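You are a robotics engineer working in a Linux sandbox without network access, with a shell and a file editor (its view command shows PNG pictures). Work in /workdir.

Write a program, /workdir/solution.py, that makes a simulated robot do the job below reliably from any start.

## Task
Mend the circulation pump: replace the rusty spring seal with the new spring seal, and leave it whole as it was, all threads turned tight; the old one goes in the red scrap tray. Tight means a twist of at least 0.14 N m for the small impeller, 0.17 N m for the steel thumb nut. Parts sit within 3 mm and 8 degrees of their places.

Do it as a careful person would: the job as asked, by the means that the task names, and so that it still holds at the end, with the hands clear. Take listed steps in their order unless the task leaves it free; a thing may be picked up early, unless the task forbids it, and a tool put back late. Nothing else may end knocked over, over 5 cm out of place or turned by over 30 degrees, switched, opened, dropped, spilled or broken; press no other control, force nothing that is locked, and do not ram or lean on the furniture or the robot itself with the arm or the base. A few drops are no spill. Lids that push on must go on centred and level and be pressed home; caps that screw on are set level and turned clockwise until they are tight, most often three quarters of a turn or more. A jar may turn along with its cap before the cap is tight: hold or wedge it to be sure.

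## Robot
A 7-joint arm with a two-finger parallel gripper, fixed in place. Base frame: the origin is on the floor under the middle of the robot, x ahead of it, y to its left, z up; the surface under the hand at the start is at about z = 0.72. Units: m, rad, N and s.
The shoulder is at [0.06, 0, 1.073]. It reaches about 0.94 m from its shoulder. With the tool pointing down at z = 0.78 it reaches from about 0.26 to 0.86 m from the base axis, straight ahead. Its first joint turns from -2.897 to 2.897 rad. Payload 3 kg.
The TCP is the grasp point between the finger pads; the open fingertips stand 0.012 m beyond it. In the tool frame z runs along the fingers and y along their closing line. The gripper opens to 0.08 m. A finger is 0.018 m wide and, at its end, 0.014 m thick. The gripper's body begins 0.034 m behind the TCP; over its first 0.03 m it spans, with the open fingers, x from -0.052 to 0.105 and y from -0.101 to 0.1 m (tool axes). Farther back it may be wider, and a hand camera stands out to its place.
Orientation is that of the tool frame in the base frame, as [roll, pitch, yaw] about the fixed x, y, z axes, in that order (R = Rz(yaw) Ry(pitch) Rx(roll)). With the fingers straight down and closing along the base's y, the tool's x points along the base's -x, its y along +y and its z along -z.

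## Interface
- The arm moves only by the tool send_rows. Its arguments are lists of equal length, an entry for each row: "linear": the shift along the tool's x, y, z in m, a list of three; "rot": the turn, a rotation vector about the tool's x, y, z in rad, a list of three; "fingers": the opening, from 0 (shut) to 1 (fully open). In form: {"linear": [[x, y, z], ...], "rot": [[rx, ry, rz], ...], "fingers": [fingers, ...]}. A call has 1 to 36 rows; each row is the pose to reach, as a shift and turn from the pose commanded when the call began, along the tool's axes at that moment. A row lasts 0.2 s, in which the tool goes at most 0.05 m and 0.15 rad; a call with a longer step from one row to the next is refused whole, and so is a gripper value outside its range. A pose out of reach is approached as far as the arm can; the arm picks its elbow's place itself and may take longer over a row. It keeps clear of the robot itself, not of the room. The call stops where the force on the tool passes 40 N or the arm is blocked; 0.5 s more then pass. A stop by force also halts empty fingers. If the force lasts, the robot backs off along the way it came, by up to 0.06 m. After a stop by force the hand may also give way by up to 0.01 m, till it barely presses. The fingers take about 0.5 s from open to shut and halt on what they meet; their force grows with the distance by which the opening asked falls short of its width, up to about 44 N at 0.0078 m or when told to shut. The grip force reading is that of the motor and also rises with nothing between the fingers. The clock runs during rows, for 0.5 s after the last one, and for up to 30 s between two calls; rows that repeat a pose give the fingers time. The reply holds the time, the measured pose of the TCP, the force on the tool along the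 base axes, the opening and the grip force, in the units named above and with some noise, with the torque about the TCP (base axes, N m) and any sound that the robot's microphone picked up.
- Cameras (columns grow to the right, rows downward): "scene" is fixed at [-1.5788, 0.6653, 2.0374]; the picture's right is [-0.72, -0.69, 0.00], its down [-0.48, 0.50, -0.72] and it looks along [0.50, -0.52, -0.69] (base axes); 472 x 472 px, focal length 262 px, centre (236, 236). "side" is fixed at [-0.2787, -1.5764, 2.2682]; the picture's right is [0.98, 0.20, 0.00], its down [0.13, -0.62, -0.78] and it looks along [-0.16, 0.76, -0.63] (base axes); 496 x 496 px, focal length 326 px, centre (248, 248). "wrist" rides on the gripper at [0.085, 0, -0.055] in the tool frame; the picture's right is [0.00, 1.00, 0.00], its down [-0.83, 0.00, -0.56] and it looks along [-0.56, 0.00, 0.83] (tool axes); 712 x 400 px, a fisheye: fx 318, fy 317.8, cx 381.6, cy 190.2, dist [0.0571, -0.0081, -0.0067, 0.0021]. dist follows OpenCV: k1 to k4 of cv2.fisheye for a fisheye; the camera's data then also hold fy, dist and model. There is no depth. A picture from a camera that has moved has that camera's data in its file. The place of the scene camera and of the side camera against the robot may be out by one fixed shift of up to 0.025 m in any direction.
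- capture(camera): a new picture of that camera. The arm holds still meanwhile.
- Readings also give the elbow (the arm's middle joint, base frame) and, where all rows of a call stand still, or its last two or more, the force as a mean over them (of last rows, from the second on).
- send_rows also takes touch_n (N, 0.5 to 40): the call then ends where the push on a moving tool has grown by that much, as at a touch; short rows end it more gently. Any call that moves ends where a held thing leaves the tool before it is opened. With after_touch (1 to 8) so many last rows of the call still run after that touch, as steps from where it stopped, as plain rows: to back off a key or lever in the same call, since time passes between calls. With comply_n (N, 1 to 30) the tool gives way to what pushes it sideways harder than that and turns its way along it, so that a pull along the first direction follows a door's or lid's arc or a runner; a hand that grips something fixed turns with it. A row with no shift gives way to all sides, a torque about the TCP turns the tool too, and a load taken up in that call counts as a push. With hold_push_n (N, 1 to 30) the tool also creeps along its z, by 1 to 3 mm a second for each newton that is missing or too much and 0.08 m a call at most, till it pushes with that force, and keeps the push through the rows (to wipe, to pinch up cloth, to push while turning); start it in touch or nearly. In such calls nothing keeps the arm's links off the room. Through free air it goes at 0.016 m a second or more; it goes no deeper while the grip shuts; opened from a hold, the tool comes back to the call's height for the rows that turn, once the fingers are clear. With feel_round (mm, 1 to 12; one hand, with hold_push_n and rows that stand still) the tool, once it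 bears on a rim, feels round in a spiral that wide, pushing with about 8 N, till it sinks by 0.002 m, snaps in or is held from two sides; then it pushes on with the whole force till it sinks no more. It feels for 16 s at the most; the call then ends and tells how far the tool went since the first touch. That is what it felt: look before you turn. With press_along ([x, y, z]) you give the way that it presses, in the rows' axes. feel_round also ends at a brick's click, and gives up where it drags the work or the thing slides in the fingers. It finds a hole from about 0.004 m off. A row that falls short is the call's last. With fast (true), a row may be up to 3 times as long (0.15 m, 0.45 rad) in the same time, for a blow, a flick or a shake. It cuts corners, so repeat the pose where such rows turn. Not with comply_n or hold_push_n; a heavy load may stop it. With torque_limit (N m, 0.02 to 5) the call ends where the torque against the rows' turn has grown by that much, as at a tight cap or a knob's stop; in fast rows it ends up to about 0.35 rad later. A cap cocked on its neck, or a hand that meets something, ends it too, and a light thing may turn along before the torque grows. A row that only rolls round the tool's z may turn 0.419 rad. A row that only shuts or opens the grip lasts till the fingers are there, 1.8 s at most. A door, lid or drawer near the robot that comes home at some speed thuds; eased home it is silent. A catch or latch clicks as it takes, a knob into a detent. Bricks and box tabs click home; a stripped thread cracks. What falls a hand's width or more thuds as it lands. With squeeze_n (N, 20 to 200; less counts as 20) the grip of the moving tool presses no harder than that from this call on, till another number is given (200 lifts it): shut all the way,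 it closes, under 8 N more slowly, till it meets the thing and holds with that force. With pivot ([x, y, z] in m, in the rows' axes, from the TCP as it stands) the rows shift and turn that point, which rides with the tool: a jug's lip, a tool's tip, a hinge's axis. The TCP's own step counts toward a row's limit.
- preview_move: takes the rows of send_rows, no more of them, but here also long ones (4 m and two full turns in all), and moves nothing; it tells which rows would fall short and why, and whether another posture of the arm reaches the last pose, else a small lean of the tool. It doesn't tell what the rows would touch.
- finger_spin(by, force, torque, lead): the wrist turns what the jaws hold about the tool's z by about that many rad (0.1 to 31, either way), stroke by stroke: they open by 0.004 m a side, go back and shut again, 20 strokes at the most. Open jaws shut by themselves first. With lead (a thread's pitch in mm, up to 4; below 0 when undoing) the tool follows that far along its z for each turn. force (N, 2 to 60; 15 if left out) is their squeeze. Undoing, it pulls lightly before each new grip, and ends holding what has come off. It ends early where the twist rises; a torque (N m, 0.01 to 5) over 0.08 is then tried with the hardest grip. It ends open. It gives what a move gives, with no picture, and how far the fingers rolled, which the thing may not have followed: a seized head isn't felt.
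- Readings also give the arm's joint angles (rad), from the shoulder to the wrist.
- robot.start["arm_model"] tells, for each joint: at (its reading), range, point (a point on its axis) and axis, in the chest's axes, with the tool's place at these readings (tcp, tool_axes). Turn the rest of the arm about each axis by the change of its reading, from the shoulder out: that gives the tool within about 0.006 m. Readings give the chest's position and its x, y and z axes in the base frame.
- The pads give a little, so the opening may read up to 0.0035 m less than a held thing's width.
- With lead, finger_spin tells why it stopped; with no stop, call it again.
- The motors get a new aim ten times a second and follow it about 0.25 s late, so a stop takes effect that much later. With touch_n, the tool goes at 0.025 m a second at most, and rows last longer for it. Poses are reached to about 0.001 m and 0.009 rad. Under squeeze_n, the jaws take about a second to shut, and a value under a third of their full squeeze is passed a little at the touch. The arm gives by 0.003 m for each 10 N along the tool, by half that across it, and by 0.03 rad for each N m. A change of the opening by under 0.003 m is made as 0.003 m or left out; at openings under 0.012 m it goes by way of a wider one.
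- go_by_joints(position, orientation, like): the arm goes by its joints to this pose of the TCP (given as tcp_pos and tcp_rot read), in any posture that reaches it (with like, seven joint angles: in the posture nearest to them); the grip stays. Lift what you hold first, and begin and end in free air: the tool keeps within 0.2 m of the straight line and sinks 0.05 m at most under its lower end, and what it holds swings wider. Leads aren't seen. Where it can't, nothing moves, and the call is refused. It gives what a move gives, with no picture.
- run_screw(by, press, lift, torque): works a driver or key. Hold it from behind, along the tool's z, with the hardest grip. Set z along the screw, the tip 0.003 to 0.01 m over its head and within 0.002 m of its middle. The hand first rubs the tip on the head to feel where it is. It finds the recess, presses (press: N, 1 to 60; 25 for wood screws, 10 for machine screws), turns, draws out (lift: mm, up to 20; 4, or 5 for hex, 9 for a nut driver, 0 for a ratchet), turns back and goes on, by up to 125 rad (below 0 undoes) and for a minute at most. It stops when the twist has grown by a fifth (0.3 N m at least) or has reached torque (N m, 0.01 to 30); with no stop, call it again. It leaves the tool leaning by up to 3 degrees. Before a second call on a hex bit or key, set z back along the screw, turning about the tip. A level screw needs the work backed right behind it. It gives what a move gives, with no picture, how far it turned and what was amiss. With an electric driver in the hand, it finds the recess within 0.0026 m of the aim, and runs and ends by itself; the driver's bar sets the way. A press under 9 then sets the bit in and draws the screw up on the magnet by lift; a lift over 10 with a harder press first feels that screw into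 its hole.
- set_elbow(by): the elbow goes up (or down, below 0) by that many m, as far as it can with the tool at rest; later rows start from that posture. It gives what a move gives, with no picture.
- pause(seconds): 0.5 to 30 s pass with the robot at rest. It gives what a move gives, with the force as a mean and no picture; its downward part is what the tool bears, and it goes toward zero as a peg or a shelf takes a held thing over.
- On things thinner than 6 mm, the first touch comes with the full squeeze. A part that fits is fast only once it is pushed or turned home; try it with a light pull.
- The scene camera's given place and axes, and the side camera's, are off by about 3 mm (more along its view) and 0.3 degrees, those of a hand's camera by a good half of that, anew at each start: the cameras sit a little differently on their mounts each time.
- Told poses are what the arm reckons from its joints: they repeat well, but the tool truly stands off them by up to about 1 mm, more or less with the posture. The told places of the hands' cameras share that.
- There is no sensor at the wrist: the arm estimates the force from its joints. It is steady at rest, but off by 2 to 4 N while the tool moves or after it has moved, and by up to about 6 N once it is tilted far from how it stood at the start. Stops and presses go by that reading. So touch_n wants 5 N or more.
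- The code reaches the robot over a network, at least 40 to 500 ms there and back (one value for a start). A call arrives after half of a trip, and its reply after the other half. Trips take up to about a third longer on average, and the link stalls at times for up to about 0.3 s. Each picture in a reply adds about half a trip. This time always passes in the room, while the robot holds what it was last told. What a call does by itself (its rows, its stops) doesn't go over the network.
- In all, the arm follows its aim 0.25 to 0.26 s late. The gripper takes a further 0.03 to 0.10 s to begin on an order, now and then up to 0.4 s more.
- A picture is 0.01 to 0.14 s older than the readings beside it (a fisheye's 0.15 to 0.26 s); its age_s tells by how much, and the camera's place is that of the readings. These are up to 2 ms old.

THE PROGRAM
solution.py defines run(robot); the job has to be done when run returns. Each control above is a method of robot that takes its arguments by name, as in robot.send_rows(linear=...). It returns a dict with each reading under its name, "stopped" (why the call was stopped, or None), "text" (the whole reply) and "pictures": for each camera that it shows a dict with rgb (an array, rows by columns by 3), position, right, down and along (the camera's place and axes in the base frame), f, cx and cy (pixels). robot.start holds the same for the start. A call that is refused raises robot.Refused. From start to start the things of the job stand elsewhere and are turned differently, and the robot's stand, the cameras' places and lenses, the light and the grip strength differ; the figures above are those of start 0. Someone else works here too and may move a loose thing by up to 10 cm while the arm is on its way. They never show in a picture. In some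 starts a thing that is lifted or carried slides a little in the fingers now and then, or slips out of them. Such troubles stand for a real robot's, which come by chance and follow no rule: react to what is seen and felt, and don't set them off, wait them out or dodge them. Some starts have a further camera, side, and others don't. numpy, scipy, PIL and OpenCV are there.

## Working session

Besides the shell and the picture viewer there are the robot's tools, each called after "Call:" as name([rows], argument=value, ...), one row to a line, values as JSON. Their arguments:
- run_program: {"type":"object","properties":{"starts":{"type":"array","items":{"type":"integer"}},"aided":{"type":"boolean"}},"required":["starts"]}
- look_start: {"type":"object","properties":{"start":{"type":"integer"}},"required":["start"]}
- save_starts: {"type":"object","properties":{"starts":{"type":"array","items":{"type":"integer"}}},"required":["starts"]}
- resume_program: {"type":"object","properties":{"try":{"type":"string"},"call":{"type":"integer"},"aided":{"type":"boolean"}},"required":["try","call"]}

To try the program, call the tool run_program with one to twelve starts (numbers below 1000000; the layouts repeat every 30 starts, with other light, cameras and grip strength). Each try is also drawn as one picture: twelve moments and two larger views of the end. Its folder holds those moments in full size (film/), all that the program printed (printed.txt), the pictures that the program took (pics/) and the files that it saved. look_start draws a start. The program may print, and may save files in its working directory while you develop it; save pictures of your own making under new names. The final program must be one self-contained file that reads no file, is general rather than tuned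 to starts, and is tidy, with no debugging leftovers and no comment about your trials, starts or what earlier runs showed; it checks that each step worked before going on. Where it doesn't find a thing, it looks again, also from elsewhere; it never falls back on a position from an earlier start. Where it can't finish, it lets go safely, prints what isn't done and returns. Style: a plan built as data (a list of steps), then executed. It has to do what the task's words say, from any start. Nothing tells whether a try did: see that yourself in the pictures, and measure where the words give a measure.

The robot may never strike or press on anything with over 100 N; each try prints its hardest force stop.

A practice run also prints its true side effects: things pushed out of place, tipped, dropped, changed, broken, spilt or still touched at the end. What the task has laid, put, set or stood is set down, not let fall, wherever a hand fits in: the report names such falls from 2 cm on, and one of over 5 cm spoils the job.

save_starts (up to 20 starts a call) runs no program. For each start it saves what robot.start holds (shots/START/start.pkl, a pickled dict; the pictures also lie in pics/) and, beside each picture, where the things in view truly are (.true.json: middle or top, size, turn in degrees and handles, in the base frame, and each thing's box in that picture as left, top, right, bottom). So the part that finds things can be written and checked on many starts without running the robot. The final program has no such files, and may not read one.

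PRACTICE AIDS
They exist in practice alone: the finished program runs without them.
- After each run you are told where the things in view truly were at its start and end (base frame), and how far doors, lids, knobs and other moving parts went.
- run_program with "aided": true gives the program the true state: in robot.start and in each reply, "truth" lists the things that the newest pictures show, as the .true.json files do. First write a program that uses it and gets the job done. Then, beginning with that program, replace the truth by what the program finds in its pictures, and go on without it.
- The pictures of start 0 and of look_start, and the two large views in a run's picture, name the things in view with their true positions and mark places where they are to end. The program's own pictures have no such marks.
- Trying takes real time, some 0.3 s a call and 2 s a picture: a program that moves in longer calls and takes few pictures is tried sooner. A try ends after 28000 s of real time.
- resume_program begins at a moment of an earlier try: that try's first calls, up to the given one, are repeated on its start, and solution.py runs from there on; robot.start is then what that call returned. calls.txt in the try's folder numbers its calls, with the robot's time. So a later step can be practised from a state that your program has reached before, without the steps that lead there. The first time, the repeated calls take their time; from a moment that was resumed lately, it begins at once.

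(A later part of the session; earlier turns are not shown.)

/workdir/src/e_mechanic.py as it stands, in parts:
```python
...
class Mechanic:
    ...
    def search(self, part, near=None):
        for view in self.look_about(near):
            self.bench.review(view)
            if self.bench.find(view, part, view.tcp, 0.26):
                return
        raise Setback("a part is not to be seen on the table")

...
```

View /workdir/v/a.png

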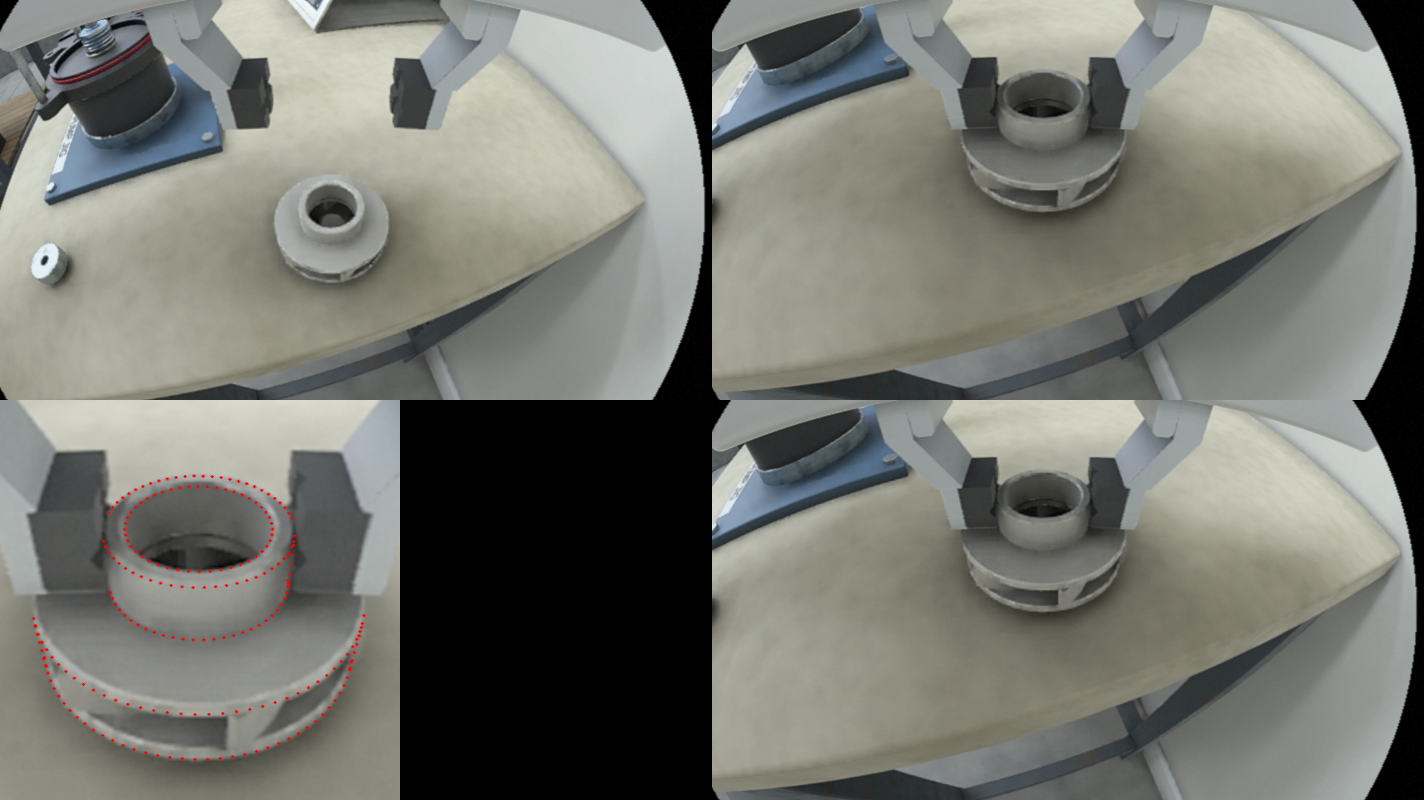

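```bash
cd /workdir && for s in 1 6 10 14 18; do echo "--- $s"; grep -n -B6 -A4 -E "STOP .*(passed|40 N|force on the tool pass|blocked)" runs/022_start$s/log.txt | cut -c1-230; done; grep -h "STOP" runs/022_*/log.txt | sed -E 's/.*STOP //; s/[0-9.]+/N/g' | sort | uniq -c
```

```text
--- 1
370- 236  585.2 ==== 17 tighten impeller
371- 236  585.2 > tighten impeller
372- 237  586.5   . 2r d[-0.2,0.3,6.0] rz0.03 f40  -> [519.5,420.8,864.6] w39.6 g0 F[0, -2, -1] Tz0.00 J7 -2.45
373- 238  587.8   . 2r d[-0.0,0.0,1.5] rz0.00 f40  -> [519.3,420.4,863.3] w39.6 g0 F[0, -2, 0] Tz0.02 J7 -2.44
374- 239  589.0   . 2r d[0.1,0.0,0.1] rz0.00 f40  -> [519.3,420.5,863.3] w39.6 g0 F[-1, -2, 0] Tz0.02 J7 -2.44
375- 240  591.0   . 6r d[-0.0,-0.0,22.1] rz0.00 f40 {'touch_n': 6.0} -> [519.8,420.9,840.7] w39.6 g0 F[-1, 0, 0] Tz-0.09 J7 -2.43
376: 241  593.7   . 27r d[0.0,0.0,-0.0] rz-0.02 f40  -> [519.8,421.0,840.7] w29.0 g39 F[1, -1, -1] Tz-0.04 J7 -0.30 STOP stopped in row 9: the force on the tool passed its limit at 40 N (the 
377- 241  593.7 !! tighten: Setback stopped in row 9: the force on the tool passed its limit at 40 N (the readings are from after the stop); the commanded pose is now the measured one
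378- 241  593.7 > tighten impeller
379- 242  595.0   . 2r d[-0.1,0.1,-23.8] rz-0.00 f40  -> [519.1,420.7,864.4] w40.1 g0 F[-1, -2, -1] Tz-0.08 J7 -0.31
380- 243  599.8   . 19r d[0.1,0.2,-0.0] rz-2.15 f40  -> [519.5,420.5,864.6] w40.1 g0 F[0, -2, 0] Tz-0.15 J7 -2.26
--- 6
363- 228  527.7 > tighten impeller
364- 229  528.8   . 2r d[0.1,0.0,5.8] rz0.01 f40  -> [555.2,314.9,864.8] w40.0 g0 F[-1, 1, -2] Tz-0.12 J7 -2.45
365- 230  529.9   . 2r d[-0.1,-0.0,1.5] rz0.00 f40  -> [555.2,314.9,863.5] w40.0 g0 F[-2, 1, -1] Tz-0.04 J7 -2.45
366- 231  530.9   . 2r d[-0.1,-0.0,0.1] rz0.00 f40  -> [555.3,314.8,863.5] w40.0 g0 F[-1, 2, -1] Tz-0.04 J7 -2.45
367- 232  532.8   . 6r d[-0.0,0.0,22.1] rz-0.00 f40 {'touch_n': 6.0} -> [555.2,314.8,840.9] w40.0 g0 F[-1, 2, -1] Tz0.04 J7 -2.42
368- 233  539.2   . 27r d[0.0,0.0,-0.0] rz-0.03 f40  -> [554.8,314.4,841.0] w39.7 g0 F[1, 0, 0] Tz-0.07 J7 -2.45
369: 234  541.4   . 27r d[0.0,0.0,-0.0] rz-0.00 f40  -> [554.4,314.8,840.7] w28.8 g43 F[-2, 1, -1] Tz-0.17 J7 -0.94 STOP stopped in row 7: the force on the tool passed its limit at 40 N (the 
370- 234  541.4 !! tighten: Setback stopped in row 7: the force on the tool passed its limit at 40 N (the readings are from after the stop); the commanded pose is now the measured one
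371- 234  541.4 > tighten impeller
372- 235  542.5   . 2r d[-0.2,-0.1,-24.1] rz0.00 f40  -> [554.2,315.1,864.2] w40.0 g0 F[-1, 0, -2] Tz-0.07 J7 -0.96
373- 236  545.9   . 14r d[0.7,-0.2,-0.2] rz-1.51 f40  -> [554.9,315.4,864.7] w40.0 g0 F[0, 1, -2] Tz-0.15 J7 -2.31
--- 10
381- 237  518.5   . 2r d[0.1,-0.0,1.6] rz0.00 f40  -> [484.8,385.6,863.3] w40.0 g0 F[1, 0, 2] Tz0.16 J7 -2.44
382- 238  519.5   . 2r d[-0.1,-0.1,0.1] rz0.00 f40  -> [484.8,385.7,863.3] w40.0 g0 F[1, 0, 1] Tz0.17 J7 -2.44
383- 239  520.5   . 2r d[-0.4,-0.3,0.1] rz0.00 f40  -> [484.3,384.5,862.4] w40.0 g0 F[2, 0, 1] Tz0.20 J7 -2.44
384- 240  521.5   . 2r d[0.5,-0.1,-0.5] rz0.00 f40  -> [483.7,385.5,863.2] w40.0 g0 F[0, 0, 1] Tz0.11 J7 -2.44
385- 241  523.2   . 6r d[0.0,0.0,22.2] rz0.00 f40 {'touch_n': 6.0} -> [483.9,385.5,841.1] w40.0 g0 F[1, -1, 1] Tz0.18 J7 -2.42
386- 242  529.6   . 27r d[0.0,0.0,-0.0] rz-0.03 f40  -> [483.8,385.6,841.3] w40.0 g0 F[1, 0, 1] Tz0.16 J7 -2.45
387: 243  532.2   . 27r d[0.0,0.0,-0.0] rz-0.00 f40  -> [484.4,386.0,840.8] w29.1 g33 F[1, 0, 2] Tz0.26 J7 -0.11 STOP stopped in row 9: the force on the tool passed its limit at 40 N (the 
388- 243  532.2 !! tighten: Setback stopped in row 9: the force on the tool passed its limit at 40 N (the readings are from after the stop); the commanded pose is now the measured one
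389- 243  532.2 > tighten impeller
390- 244  533.2   . 2r d[0.1,0.1,-23.8] rz0.00 f40  -> [484.0,385.6,864.1] w40.0 g0 F[2, 0, 1] Tz0.09 J7 -0.14
391- 245  537.8   . 20r d[0.6,0.2,-0.2] rz-2.34 f40  -> [484.4,385.0,864.4] w40.0 g0 F[0, 0, 1] Tz0.19 J7 -2.24
--
691- 429  937.8 > tighten left nut
692- 430  938.8   . 2r d[-0.0,-0.0,-5.7] rz0.00 f0  -> [524.9,426.8,894.2] w0.0 g26 F[0, 1, 0] Tz-0.04 J7 -2.49
693- 431  940.2   . 4r d[-56.4,-86.0,-0.0] rz-0.05 f35  -> [427.0,394.1,893.9] w34.9 g0 F[1, 1, 0] Tz0.13 J7 -2.43
694- 432  941.2   . 2r d[0.3,-0.0,15.3] rz-0.00 f35  -> [427.3,395.6,878.7] w34.9 g0 F[0, 0, 1] Tz0.20 J7 -2.40
695- 433  942.2   . 2r d[-0.2,-0.0,-0.1] rz-0.00 f35  -> [427.3,395.4,878.8] w34.9 g0 F[0, -1, 1] Tz0.20 J7 -2.40
696- 434  944.0   . 6r d[0.0,0.0,21.9] rz-0.00 f35 {'touch_n': 6.0} -> [427.2,395.4,857.3] w34.9 g0 F[1, 1, 1] Tz0.34 J7 -2.37
697: 435  946.2   . 27r d[0.0,0.0,-0.0] rz-0.08 f35  -> [427.3,395.5,856.7] w24.0 g33 F[2, 1, 0] Tz0.19 J7 -0.64 STOP stopped in row 8: the force on the tool passed its limit at 40 N (the 
698- 435  946.2 !! tighten: Setback stopped in row 8: the force on the tool passed its limit at 40 N (the readings are from after the stop); the commanded pose is now the measured one
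699- 435  946.2 > tighten left nut
700- 436  947.2   . 2r d[-0.2,-0.1,-37.9] rz0.00 f35  -> [426.9,395.6,894.8] w34.9 g0 F[0, -1, 0] Tz0.09 J7 -0.69
701- 437  951.0   . 16r d[0.2,0.4,0.1] rz-1.82 f35  -> [427.4,394.8,894.7] w34.9 g0 F[0, 1, 1] Tz0.10 J7 -2.33
--- 14
369- 236  570.0 > tighten impeller
370- 237  571.4   . 2r d[0.0,-0.1,5.8] rz0.02 f40  -> [219.4,565.4,865.6] w40.5 g0 F[0, 2, 0] Tz0.04 J7 -2.44
371- 238  572.7   . 2r d[-0.0,0.0,1.7] rz-0.00 f40  -> [219.5,565.3,863.4] w40.5 g0 F[0, 1, 1] Tz0.13 J7 -2.44
372- 239  573.9   . 2r d[-0.0,0.0,-0.1] rz-0.00 f40  -> [219.6,565.3,863.4] w40.5 g0 F[0, 1, 1] Tz0.11 J7 -2.44
373- 240  575.9   . 6r d[0.0,-0.0,21.9] rz-0.00 f40 {'touch_n': 6.0} -> [219.5,565.0,841.7] w40.5 g0 F[-1, 1, 2] Tz0.15 J7 -2.43
374- 241  582.3   . 27r d[0.0,0.0,-0.0] rz-0.02 f40  -> [220.1,565.0,842.3] w39.8 g0 F[0, 1, -1] Tz0.00 J7 -2.46
375: 242  585.2   . 27r d[0.0,0.0,-0.0] rz0.01 f40  -> [219.5,565.9,841.1] w29.0 g41 F[-1, 0, 1] Tz0.14 J7 0.22 STOP stopped in row 10: the force on the tool passed its limit at 40 N (the
376- 242  585.2 !! tighten: Setback stopped in row 10: the force on the tool passed its limit at 40 N (the readings are from after the stop); the commanded pose is now the measured one
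377- 242  585.2 > tighten impeller
378- 243  586.5   . 2r d[0.0,-0.0,-24.0] rz0.00 f40  -> [219.4,565.6,865.0] w40.0 g0 F[-2, 3, -2] Tz-0.07 J7 0.20
379- 244  591.9   . 23r d[0.5,0.3,-0.0] rz-2.67 f40  -> [219.3,565.2,865.3] w40.0 g0 F[0, 1, -1] Tz0.06 J7 -2.24
--- 18
371- 232  524.7     . 11r d[0.0,0.0,0.0] rz-4.42 f40  -> [555.2,384.6,842.6] w39.8 g0 F[1, -2, 2] Tz-0.07 J7 -2.00
372- 233  525.9     . 2r d[0.6,0.0,1.3] rz-0.00 f40  -> [555.8,385.8,842.4] w39.8 g0 F[3, 0, 4] Tz0.00 J7 -1.99
373- 234  532.2     . 26r d[0.0,0.0,0.8] rz-0.46 f40  -> [555.4,385.5,842.1] w40.3 g1 F[-1, 1, 6] Tz0.02 J7 -2.42
374- 235  539.0     . 27r d[0.0,0.0,0.0] rz-0.03 f40  -> [555.6,385.7,842.1] w40.1 g0 F[0, 1, 6] Tz0.00 J7 -2.45
375- 236  545.5     . 27r d[0.0,0.0,0.0] rz0.00 f40  -> [555.5,386.3,842.2] w40.1 g0 F[0, 1, 5] Tz-0.12 J7 -2.44
376- 237  552.3     . 27r d[0.0,0.0,0.0] rz-0.01 f40  -> [555.7,386.1,842.1] w40.1 g0 F[-1, 0, 5] Tz-0.06 J7 -2.45
377: 238  556.4     . 27r d[0.0,0.0,0.0] rz0.00 f40  -> [554.9,385.2,841.2] w37.4 g0 F[0, 1, 2] Tz-0.01 J7 1.96 STOP stopped in row 15: the force on the tool passed its limit at 40 N (the
378- 238  556.4   !! run_down: Setback stopped in row 15: the force on the tool passed its limit at 40 N (the readings are from after the stop); the commanded pose is now the measured one
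379- 238  556.4 !! put_on: Setback stopped in row 15: the force on the tool passed its limit at 40 N (the readings are from after the stop); the commanded pose is now the measured one
380- 238  556.4 > put_on impeller
381- 239  557.6   . 2r d[0.0,-0.1,-22.9] rz-0.00 f40  -> [555.1,385.2,864.4] w40.1 g0 F[0, 0, 0] Tz-0.06 J7 1.97
     10 stopped in row N: it sank and bears again, or is held from two sides;  []
    227 stopped in row N: the force on the tool changed by as much as was ask
     64 stopped in row N: the force on the tool changed by as much as was aske
      2 stopped in row N: the force on the tool passed its limit at N N (the
      4 stopped in row N: the force on the tool passed its limit at N N (the 
      1 stopped in row N: the held thing left the tool; the commanded pose is
      1 stopped in row N: the held thing left the tool; the commanded pose is 
      4 stopped in row N: the torque grew by the amount asked; the commanded 
     87 stopped in row N: the torque grew by the amount asked; the commanded p
```

```bash
cd /workdir && for s in 1 6 10 14 18; do echo "--- $s"; cat runs/022_start$s/printed.txt; done; ls runs/022_start1
```

```text
--- 1
tighten impeller: stopped in row 9: the force on the tool passed its limit at 40 N (the readings are from after the stop); the commanded pose is now the measured one
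done, 1129 s, cpu 21
--- 6
tighten impeller: stopped in row 7: the force on the tool passed its limit at 40 N (the readings are from after the stop); the commanded pose is now the measured one
tighten left nut: a thread does not come tight
done, 1126 s, cpu 22
--- 10
tighten impeller: stopped in row 9: the force on the tool passed its limit at 40 N (the readings are from after the stop); the commanded pose is now the measured one
tighten left nut: stopped in row 8: the force on the tool passed its limit at 40 N (the readings are from after the stop); the commanded pose is now the measured one
done, 1061 s, cpu 24
--- 14
tighten impeller: stopped in row 10: the force on the tool passed its limit at 40 N (the readings are from after the stop); the commanded pose is now the measured one
done, 1192 s, cpu 20
--- 18
put on impeller: stopped in row 15: the force on the tool passed its limit at 40 N (the readings are from after the stop); the commanded pose is now the measured one
done, 1155 s, cpu 22
calls.txt
film
film.png
log.txt
pics
printed.txt
solution.py
states.pkl
views.pkl
```

```bash
cd /workdir && awk '/==== 23/,/==== 24/' runs/022_start6/log.txt | cut -c1-200 | grep -v "1r d" ; for r in runs/022_*; do echo -n "$r "; grep "< resists" $r/log.txt | awk '{printf "%s", substr($NF,1,1)}'; echo; done
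```

```text
 404  938.3 ==== 23 tighten left nut
 404  938.3 > tighten left nut
 405  939.4   . 2r d[-0.0,-0.0,-5.8] rz-0.00 f0  -> [596.1,355.1,893.8] w0.0 g34 F[0, 1, -1] Tz0.01 J7 -2.46
 406  940.8   . 4r d[-75.6,-69.7,-0.1] rz-0.05 f35  -> [498.5,323.8,894.1] w34.9 g0 F[1, 2, -2] Tz-0.12 J7 -2.46
 407  941.9   . 2r d[0.1,-0.3,15.5] rz-0.00 f35  -> [498.2,324.3,878.9] w34.9 g0 F[0, 0, -1] Tz-0.04 J7 -2.44
 408  942.9   . 2r d[0.0,-0.1,0.1] rz0.00 f35  -> [498.1,324.4,879.0] w34.9 g0 F[0, 0, -1] Tz-0.04 J7 -2.44
 409  944.8   . 6r d[-0.0,0.0,22.1] rz0.00 f35 {'touch_n': 6.0} -> [497.8,324.5,856.1] w34.9 g0 F[1, 1, -1] Tz-0.02 J7 -2.39
 410  951.0   . 27r d[0.0,0.0,-0.0] rz-0.06 f35  -> [498.1,324.3,856.4] w34.6 g0 F[0, 1, -2] Tz0.08 J7 -2.46
 411  957.4   . 27r d[0.0,0.0,-0.0] rz0.01 f35  -> [497.5,324.3,856.1] w35.2 g0 F[0, 3, -1] Tz-0.02 J7 -2.45
 411  957.4   > resists left nut
 415  963.2   < resists False
 417  970.5   . 27r d[0.0,0.0,-0.0] rz-0.04 f35  -> [497.9,325.0,856.2] w34.6 g0 F[1, 0, -1] Tz0.01 J7 -2.45
 418  976.9   . 27r d[0.0,0.0,-0.0] rz-0.00 f35  -> [497.3,324.6,856.6] w35.2 g0 F[0, 1, -1] Tz0.03 J7 -2.45
 418  976.9   > resists left nut
 422  983.3   < resists True
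 422  983.3   > resists left nut
 426  989.1   < resists False
 427  990.3   . 2r d[0.0,0.0,0.0] rz-0.70 f35  -> [498.3,324.1,856.0] w34.6 g0 F[0, 1, -2] Tz-0.15 J7 -2.37
 428  996.7   . 27r d[0.0,0.0,-0.0] rz-0.08 f35  -> [498.2,324.8,856.1] w35.2 g0 F[0, 0, -1] Tz-0.06 J7 -2.45
 429 1003.1   . 27r d[0.0,0.0,-0.0] rz-0.00 f35  -> [498.0,324.6,855.6] w34.2 g0 F[0, 1, -2] Tz0.19 J7 -2.45
 429 1003.1   > resists left nut
 433 1008.9   < resists False
 435 1016.2   . 27r d[0.0,0.0,-0.0] rz-0.03 f35  -> [497.5,324.7,856.2] w35.2 g0 F[1, 3, -1] Tz0.00 J7 -2.45
 436 1022.7   . 27r d[0.0,0.0,-0.0] rz-0.00 f35  -> [498.0,324.0,856.4] w34.6 g0 F[-1, 2, -3] Tz0.00 J7 -2.45
 436 1022.7   > resists left nut
 440 1028.9   < resists False
 441 1029.7 !! tighten: Setback a thread does not come tight
 441 1029.7 > tighten left nut
 442 1030.8   . 2r d[-0.1,0.0,-38.2] rz-0.00 f35  -> [497.8,324.7,893.8] w34.9 g0 F[1, 1, -2] Tz-0.12 J7 -2.47
 443 1031.9   . 2r d[0.2,-0.1,-0.1] rz-0.04 f35  -> [497.8,325.0,893.9] w34.9 g0 F[0, 1, -2] Tz-0.13 J7 -2.51
 444 1032.9   . 2r d[-0.1,0.1,15.4] rz0.00 f35  -> [497.8,325.3,878.8] w34.9 g0 F[1, 1, 0] Tz-0.11 J7 -2.49
 445 1034.0   . 2r d[-0.2,0.1,0.0] rz0.00 f35  -> [498.3,324.2,878.8] w34.9 g0 F[1, 1, 0] Tz-0.06 J7 -2.49
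 446 1035.0   . 2r d[0.2,-0.4,0.1] rz0.00 f35  -> [497.8,325.1,878.9] w34.9 g0 F[1, 1, -1] Tz-0.08 J7 -2.49
 447 1036.9   . 6r d[-0.0,0.0,22.0] rz0.00 f35 {'touch_n': 6.0} -> [497.4,325.0,856.7] w34.9 g0 F[1, 0, 0] Tz-0.04 J7 -2.44
 448 1043.3   . 27r d[0.0,0.0,-0.0] rz-0.01 f35  -> [497.9,324.8,856.6] w35.2 g0 F[-1, 0, -2] Tz-0.03 J7 -2.46
 449 1049.8   . 27r d[0.0,0.0,-0.0] rz0.01 f35  -> [498.0,324.4,857.5] w34.2 g0 F[0, 2, -2] Tz-0.04 J7 -2.45
 449 1049.8   > resists left nut
 453 1053.5   < resists True
 453 1053.5   > resists left nut
 457 1058.0   < resists True
 457 1058.0 ==== 24 tighten right nut
runs/022_start1 TTTTTTTT
runs/022_start10 TTTTTTFTT
runs/022_start14 TTTFFTTTTTFTT
runs/022_start15 TTTTTTTT
runs/022_start18 TTTTTTTT
runs/022_start2 TTTTTTTT
runs/022_start20 TTTTTTTT
runs/022_start22 TTTTTTTT
runs/022_start23 
runs/022_start26 TTTTTTTT
runs/022_start4 TTFFTTTTTT
runs/022_start6 TTFTFFFTTTTTT
```

```bash
cd /workdir && cat ex10.py ex11.py; cat ed.py
```

```text
def _ex(m):
    m.survey(); a = m.arm; part = m.parts["left nut"]; kind = part.kind
    last = {}
    rd = Arm.read
    def read(self, reply): last.update(reply); rd(self, reply)
    Arm.read = read
    def nut():
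        m.look(); t = min((t for t in _S["truth"] if "nut" in t["name"]), key=lambda t: apart(t["centre"], part.home)); return t["yaw"], t["foot_top_z"][0]
    def series(name):
        out = []
        for _ in range(6): a.roll(0.4, 0.1); out.append(last["ft_torque"][2])
        g = last["grip_force"]; a.set_fingers(kind.opening); print(name, out, round(np.mean(out), 2), "open", last["ft_torque"][2], "g", g, nut())
        a.roll(-a.SWING - a.wrist)
    def spin(name, **k):
        t = last["time_s"]; r = m.robot.finger_spin(**k); a.read(r); a.aim_at_reading(); a.opening = a.width
        print(name, r["text"].split("\n")[-3:], round(r["time_s"] - t, 1), "J7", round(a.wrist, 2), "w", a.width, nut()); a.set_fingers(kind.opening); a.roll(-a.SWING - a.wrist); a.move(part.pose[:3] + kind.grip * UP)
    def limit(name):
        a.roll(0.3); a.set_fingers(0.0); w = a.wrist; r = a.roll(0.9, 0.03, torque_limit=0.24); print(name, r, round(a.wrist - w, 2)); a.set_fingers(kind.opening); a.roll(-a.SWING - a.wrist)
    m.reach_round(part, 1); print("at first", nut())
    series("free"); series("free")
    spin("spin tight", by=4, torque=0.24, lead=1.0)
    a.set_fingers(0.0); series("tight"); a.set_fingers(0.0); series("tight"); limit("limit tight")
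    a.roll(a.SWING - a.wrist)
    for _ in range(2): a.stroke(-1, 0.0008, kind.width - 0.008, kind.opening)
    a.roll(-a.SWING - a.wrist); print("loosened", nut())
    a.set_fingers(0.0); series("loose"); limit("limit loose"); limit("limit loose")
    spin("spin loose", by=12, torque=0.24, lead=1.0)
    spin("spin again", by=4, torque=0.24, lead=1.0)
    a.set_fingers(0.0); series("after spin")
EXPERIMENT = _ex
def _ex(m):
    m.survey(); a = m.arm; part = m.parts["left nut"]; kind = part.kind
    last = {}
    rd = Arm.read
    def read(self, reply): last.update(reply); rd(self, reply)
    Arm.read = read
    def nut():
        m.look(); t = min((t for t in _S["truth"] if "nut" in t["name"]), key=lambda t: apart(t["centre"], part.home)); return t["yaw"]
    def home(): a.set_fingers(kind.opening); a.roll(-a.SWING - a.wrist)
    def probe(limit, shut):
        a.set_fingers(kind.opening); a.roll(0.1)
        if shut: a.set_fingers(0.0)
        w = a.wrist; r = a.roll(0.3, 0.03, torque_limit=limit); return round(a.wrist - w, 2) if r else "-"
    m.reach_round(part, 1); print("at first", nut())
    a.set_fingers(kind.width - 0.005); a.roll(2.4); print("light", last["grip_force"], nut()); home()
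    for per in (0.41, 0.12, 0.04, 0.41):
        a.set_fingers(0.0); a.roll(min(4.0, 35 * per), per); print("hard", per, last["grip_force"], nut()); home()
    for limit in (0.25, 0.32, 0.4, 0.5):
        print("tight", limit, [probe(limit, True) for _ in range(4)], nut()); home()
    for limit in (0.07, 0.12, 0.18):
        print("free", limit, [probe(limit, False) for _ in range(6)]); home()
EXPERIMENT = _ex
def sub(f, a, b):
    f={'A':'src/a_model.py','B':'src/b_vision.py','C':'src/c_bench.py','D':'src/d_arm.py','M':'src/e_mechanic.py','P':'src/f_plan.py','W':'dev_wrap.py'}[f]
    s=open(f).read(); assert s.count(a)==1,(f,a,s.count(a)); open(f,'w').write(s.replace(a,b))
def between(f, a, b, new):
    f={'A':'src/a_model.py','B':'src/b_vision.py','C':'src/c_bench.py','D':'src/d_arm.py','M':'src/e_mechanic.py','P':'src/f_plan.py','W':'dev_wrap.py'}[f]
    s=open(f).read(); i=s.index(a); j=s.index(b,i+1) if b else len(s); open(f,'w').write(s[:i]+new+s[j:])
```

```bash
cd /workdir && grep -l -E "left the tool|Slipped" runs/*/log.txt; for f in $(grep -l -E "Slipped" runs/*/log.txt); do echo "--- $f"; grep -m1 -B4 -A3 -E "Slipped" $f | cut -c1-200; grep -A12 "> note_slip" $f | grep -E "< (search|feel_top|review)" | cut -c1-200; done; ls runs | wc -l
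```

```text
runs/016_start18/log.txt
runs/016_start20/log.txt
runs/016_start22/log.txt
runs/022_start20/log.txt
runs/022_start23/log.txt
--- runs/022_start20/log.txt
 389  825.5       picture
 389  825.5     < note_hold True offset [-0.8,-0.0,15.2] seen [-1.4,-0.6,15.2] turn 128.2 est-true [-0.3,-1.1,0.3] tilt 0 yaw 19.0
 389  825.5   > offer rear nut
 390  827.0     . 5r d[0.0,-0.0,-142.5] rz-0.00 f17  -> [459.0,543.3,863.2] w16.7 g0 F[0, 0, 1] Tz0.17 J7 -1.93 STOP stopped in row 4: the held thing left the tool; the commanded pose is 
 390  827.0   !! offer: Slipped the part has left the fingers
 390  827.0 !! put_on: Slipped the part has left the fingers
 390  827.0 > note_slip rear nut
 391  828.0   . 2r d[-0.1,-0.0,-20.0] rz0.00 f35  -> [459.2,543.2,883.1] w34.8 g0 F[-1, -2, 2] Tz0.15 J7 -1.94
 394  834.8     < review rusty seal [45.5,157.4,4.0] est-true [-0.2,0.4,0.3] tilt 0 yaw -89.0
 394  834.8   < search [48.7,258.7,0.0] est-true [0.3,1.1,0.3] tilt 0 yaw 18.0
--- runs/022_start23/log.txt
 102  272.9   . 2r d[0.5,-0.3,-0.1] rz0.00 f51  -> [520.2,420.8,885.3] w50.8 g0 F[2, 1, 0] Tz-0.01 J7 0.94
 103  274.7   . 6r d[0.0,-0.0,22.0] rz0.00 f51 {'touch_n': 6.0} -> [520.5,420.9,863.5] w50.8 g0 F[1, 1, 0] Tz-0.01 J7 0.95
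 104  275.7   . 1r d[0.0,0.0,0.0] rz0.00 f33  -> [520.5,420.8,863.5] w40.0 g31 F[2, 1, 0] Tz0.01 J7 0.95
 105  278.2   . 20r d[0.0,-0.0,-72.0] rz0.00 f33 {'touch_n': 30} -> [520.6,421.1,902.9] w32.8 g0 F[0, 2, -1] Tz-0.02 J7 0.93 STOP stopped in row 11: the held thing left the tool; the commanded pose is
 105  278.2 !! take_off: Slipped the part has left the fingers
 105  278.2 > note_slip housing
 106  279.2   . 2r d[-0.1,0.0,-20.0] rz-0.00 f51  -> [520.9,420.8,922.6] w50.8 g0 F[-1, -1, -2] Tz0.02 J7 0.91
 106  279.2   > feel_top housing
 111  286.1   < feel_top -0.4 mm
64
```

```bash
cd /workdir && for s in 18 20 22; do echo "--- $s"; grep -B3 -A8 -E "left the tool" runs/016_start$s/log.txt | cut -c1-200; done; grep -h "< recheck_hold" runs/0{19,2}*/log.txt | awk '{print $5,$6,$7,$8,$9,$10,$11,$12,$13,$14,$15,$16,$17}' | head -0; python3 - <<'E'
import glob,re
import numpy as np
for f in sorted(glob.glob('/workdir/runs/0[12]*/log.txt')):
    last=None; name=None
    for l in open(f):
        m=re.search(r'> (note_hold|recheck_hold) (.*)',l)
        if m: name=m.group(2).strip()
        m=re.search(r'< (note_hold|recheck_hold) (\w+) offset (\[.*?\]) seen (\S+) turn (\S+)(.*)',l)
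        if m:
            off=np.array(eval(m.group(3)))
            if m.group(1)=='note_hold': last=(off,float(m.group(5)))
            elif last is not None:
                d=off-last[0]; dt=float(m.group(5))-last[1]
                t=re.search(r'tilt (\d+)',m.group(6))
                if abs(d).max()>1.2 or abs(dt)>1.5 or (t and int(t.group(1))>1) or m.group(2)=='False': print(f.split('/')[3],name,m.group(2),d.round(1),round(dt,1),m.group(6))
E
```

```text
--- 18
## 8 up [0. 1. 9.] tilt 0 yaw -115.0 w 0.0221 g 40.7 [0.359, 0.473, 0.912]
move | time_s: 35.6 ; tcp_pos: [0.555, 0.3855, 0.9205] ; tcp_rot: [3.14, 0.0, -2.353] ; wrist_force: [0.4, -1.2, 1.2] ; ft_torque: [0.29, 0.01, 0.01] ; width: 0.0221 ; grip_force: 40.8 ; joint angles:
## 9 far [ 0. -0.  8.] tilt 0 yaw -115.0 w 0.0221 g 40.8 [0.555, 0.385, 0.912]
move | time_s: 37.7 ; tcp_pos: [0.3594, 0.4729, 0.9204] ; tcp_rot: [-3.137, 0.003, -2.359] ; wrist_force: [0.9, -1.0, 1.3] ; ft_torque: [0.26, 0.09, 0.05] ; width: 0.0173 ; grip_force: 0.1 ; joint ang
## stopped in row 5: the held thing left the tool; the commanded pose is now the measured one
move | time_s: 38.9 ; tcp_pos: [0.3595, 0.473, 0.9203] ; tcp_rot: [-3.138, 0.003, -2.358] ; wrist_force: [0.9, -1.5, 2.0] ; mean force: [0.85, -1.5, 1.87] ; ft_torque: [0.27, 0.12, 0.1] ; width: 0.040
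move | time_s: 39.8 ; tcp_pos: [0.3595, 0.473, 0.9202] ; tcp_rot: [-3.138, 0.003, -2.358] ; wrist_force: [0.8, -1.5, 1.9] ; ft_torque: [0.28, 0.1, 0.09] ; width: 0.0403 ; grip_force: 0.1 ; joint angle
## 10 lost [ -4. -14. 192.] tilt 0 yaw -108.0 w 0.0403 g 0.1 [0.373, 0.466, 0.728]
move | time_s: 41.1 ; tcp_pos: [0.3728, 0.4661, 0.9207] ; tcp_rot: [-3.14, 0.003, -2.358] ; wrist_force: [0.0, -1.1, 0.6] ; ft_torque: [0.21, 0.1, 0.03] ; width: 0.0403 ; grip_force: 0.1 ; joint angle
move | time_s: 42.4 ; tcp_pos: [0.3731, 0.4666, 0.7996] ; tcp_rot: [-3.138, 0.001, -2.358] ; wrist_force: [0.2, -0.3, 0.9] ; ft_torque: [0.06, -0.01, -0.14] ; width: 0.0403 ; grip_force: 0.0 ; joint a
## 11 hover [ 1. -0. 72.] tilt 0 yaw -108.0 w 0.0403 g 0.0 [0.373, 0.466, 0.728]
move | time_s: 43.9 ; tcp_pos: [0.3725, 0.4658, 0.7702] ; tcp_rot: [-3.138, 0.003, -2.358] ; wrist_force: [2.3, -0.2, 2.2] ; ft_torque: [0.08, 0.25, 0.02] ; width: 0.0403 ; grip_force: 0.0 ; joint ang
move | time_s: 45.0 ; tcp_pos: [0.3733, 0.4659, 0.7367] ; tcp_rot: [-3.138, 0.003, -2.358] ; wrist_force: [-1.0, -0.6, 1.6] ; ft_torque: [0.27, -0.06, -0.03] ; width: 0.0403 ; grip_force: 0.0 ; joint 
--- 20
move | time_s: 30.2 ; tcp_pos: [0.626, 0.3142, 0.9206] ; tcp_rot: [3.138, 0.0, -2.356] ; wrist_force: [-1.4, -1.8, -0.4] ; ft_torque: [0.17, -0.13, 0.04] ; width: 0.0221 ; grip_force: 25.6 ; joint ang
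## 9 far [-1. -1. 10.] tilt 0 yaw 20.0 w 0.0221 g 25.6 [0.627, 0.314, 0.911]
move | time_s: 32.2 ; tcp_pos: [0.3652, 0.4776, 0.9204] ; tcp_rot: [3.14, 0.0, -2.356] ; wrist_force: [0.8, -4.4, -1.1] ; ft_torque: [0.5, 0.13, 0.06] ; width: 0.0221 ; grip_force: 25.3 ; joint angles
move | time_s: 33.4 ; tcp_pos: [0.3652, 0.4779, 0.8299] ; tcp_rot: [3.14, -0.002, -2.356] ; wrist_force: [-0.6, -2.0, 2.2] ; ft_torque: [0.21, 0.0, 0.09] ; width: 0.0162 ; grip_force: 0.0 ; joint angl
## stopped in row 3: the held thing left the tool; the commanded pose is now the measured one
move | time_s: 34.3 ; tcp_pos: [0.3651, 0.4776, 0.8296] ; tcp_rot: [3.14, -0.002, -2.356] ; wrist_force: [0.3, -1.6, 1.6] ; mean force: [0.44, -1.64, 1.67] ; ft_torque: [0.11, 0.03, 0.12] ; width: 0.0
move | time_s: 35.5 ; tcp_pos: [0.3653, 0.4773, 0.9205] ; tcp_rot: [3.14, 0.0, -2.356] ; wrist_force: [-0.6, -2.8, 0.2] ; ft_torque: [0.37, -0.12, -0.08] ; width: 0.0402 ; grip_force: 0.1 ; joint angl
## 10 lost [ -3.   1. 192.] tilt 0 yaw 18.0 w 0.0402 g 0.1 [0.366, 0.48, 0.728]
move | time_s: 36.4 ; tcp_pos: [0.3655, 0.4799, 0.9205] ; tcp_rot: [3.14, -0.002, -2.356] ; wrist_force: [0.3, -0.6, 1.7] ; ft_torque: [0.01, 0.03, 0.09] ; width: 0.0402 ; grip_force: 0.0 ; joint angl
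move | time_s: 37.5 ; tcp_pos: [0.3661, 0.4806, 0.8004] ; tcp_rot: [3.14, -0.002, -2.356] ; wrist_force: [0.9, -1.1, 2.6] ; ft_torque: [0.2, 0.03, 0.13] ; width: 0.0402 ; grip_force: 0.0 ; joint angle
## 11 hover [ 0. -0. 72.] tilt 0 yaw 18.0 w 0.0402 g 0.0 [0.366, 0.48, 0.728]
move | time_s: 38.6 ; tcp_pos: [0.366, 0.4803, 0.7702] ; tcp_rot: [3.14, -0.002, -2.356] ; wrist_force: [-0.8, -2.7, 1.8] ; ft_torque: [0.28, -0.11, 0.15] ; width: 0.0402 ; grip_force: 0.0 ; joint ang
move | time_s: 39.6 ; tcp_pos: [0.3663, 0.4799, 0.7362] ; tcp_rot: [3.14, -0.002, -2.356] ; wrist_force: [-1.0, -1.6, 2.4] ; ft_torque: [0.21, -0.05, 0.06] ; width: 0.0402 ; grip_force: 0.0 ; joint an
--- 22
## 7 grip [ 0. -0.  8.] tilt 0 yaw 98.0 w 0.0223 g 24.4 [0.431, 0.404, 0.728]
move | time_s: 27.1 ; tcp_pos: [0.4304, 0.4038, 0.9192] ; tcp_rot: [3.14, -0.004, -2.355] ; wrist_force: [0.8, 0.9, -0.7] ; ft_torque: [-0.13, 0.15, -0.07] ; width: 0.0223 ; grip_force: 24.4 ; joint a
## 8 up [0. 0. 8.] tilt 0 yaw 98.0 w 0.0223 g 24.4 [0.43, 0.404, 0.911]
move | time_s: 28.7 ; tcp_pos: [0.5762, 0.2903, 0.92] ; tcp_rot: [3.138, 0.002, -2.36] ; wrist_force: [-0.7, 1.7, 0.2] ; ft_torque: [-0.21, -0.14, -0.14] ; width: 0.0173 ; grip_force: 0.0 ; joint angl
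## stopped in row 5: the held thing left the tool; the commanded pose is now the measured one
move | time_s: 29.6 ; tcp_pos: [0.5763, 0.2899, 0.9198] ; tcp_rot: [3.14, 0.003, -2.362] ; wrist_force: [-0.4, 1.1, 0.2] ; mean force: [-0.31, 1.28, 0.05] ; ft_torque: [-0.15, -0.11, -0.16] ; width: 0
move | time_s: 30.4 ; tcp_pos: [0.5763, 0.2899, 0.9199] ; tcp_rot: [3.14, 0.003, -2.362] ; wrist_force: [-0.4, 1.3, -0.1] ; mean force: [-0.34, 1.28, 0.06] ; ft_torque: [-0.17, -0.12, -0.16] ; width: 
## 9 lost [  6. 257. 193.] tilt 0 yaw 64.0 w 0.0403 g 0.1 [0.391, 0.469, 0.728]
move | time_s: 32.4 ; tcp_pos: [0.3907, 0.4695, 0.92] ; tcp_rot: [-3.142, 0.003, -2.362] ; wrist_force: [0.0, 0.8, 0.6] ; ft_torque: [-0.04, -0.05, -0.03] ; width: 0.0403 ; grip_force: 0.0 ; joint ang
move | time_s: 33.6 ; tcp_pos: [0.3912, 0.4695, 0.7998] ; tcp_rot: [3.14, 0.002, -2.362] ; wrist_force: [0.3, 1.5, 0.4] ; ft_torque: [-0.26, 0.09, -0.11] ; width: 0.0403 ; grip_force: 0.0 ; joint angl
## 10 hover [ 1. -0. 72.] tilt 0 yaw 64.0 w 0.0403 g 0.0 [0.391, 0.469, 0.728]
move | time_s: 34.6 ; tcp_pos: [0.3907, 0.4685, 0.7703] ; tcp_rot: [3.14, 0.003, -2.362] ; wrist_force: [-0.7, 0.9, 1.1] ; ft_torque: [-0.18, 0.05, 0.1] ; width: 0.0403 ; grip_force: 0.1 ; joint angle
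move | time_s: 35.6 ; tcp_pos: [0.3907, 0.4686, 0.7365] ; tcp_rot: [3.14, 0.002, -2.362] ; wrist_force: [-0.4, 1.4, 0.7] ; ft_torque: [-0.16, -0.12, -0.07] ; width: 0.0403 ; grip_force: 0.0 ; joint an
022_start10 right nut False [0.1 0.  5.4] 0.0  est-true [0.4,0.4,1.1] tilt 1 yaw 41.0
022_start15 new seal True [0.  0.  3.7] 0.0  est-true [0.7,-0.2,0.6] tilt 1 yaw 111.0
022_start18 impeller True [ 0.  -0.   2.4] 0.0  est-true [-0.2,-0.1,-2.7] tilt 0 yaw 174.0
022_start18 wear ring True [ 0.   0.  -1.7] 0.0  est-true [0.1,-0.4,3.3] tilt 4 yaw 124.0
022_start2 wear ring True [ 0.   0.  -1.1] 0.0  est-true [-0.7,0.6,3.4] tilt 3 yaw -135.0
022_start20 rear nut True [-0.1  0.  -1.5] 0.0  est-true [0.2,0.4,1.4] tilt 0 yaw -126.0
022_start22 right nut True [ 0.   0.  -0.1] 0.0  est-true [-0.1,-0.7,0.7] tilt 2 yaw 53.0
022_start26 housing True [0.  0.  1.1] 3.4  est-true [-0.4,-0.3,0.8] tilt 1 yaw -42.0 dyaw 0.5
022_start4 wear ring False [0.  0.  5.9] 0.0  est-true [0.5,0.8,-0.1] tilt 0 yaw 126.0
022_start6 impeller True [ 0.  -0.   1.4] 0.0  est-true [-0.2,-0.2,-0.5] tilt 0 yaw 169.0
022_start6 wear ring True [0.  0.  0.5] 0.0  est-true [-0.5,-0.4,1.9] tilt 3 yaw -74.0
```

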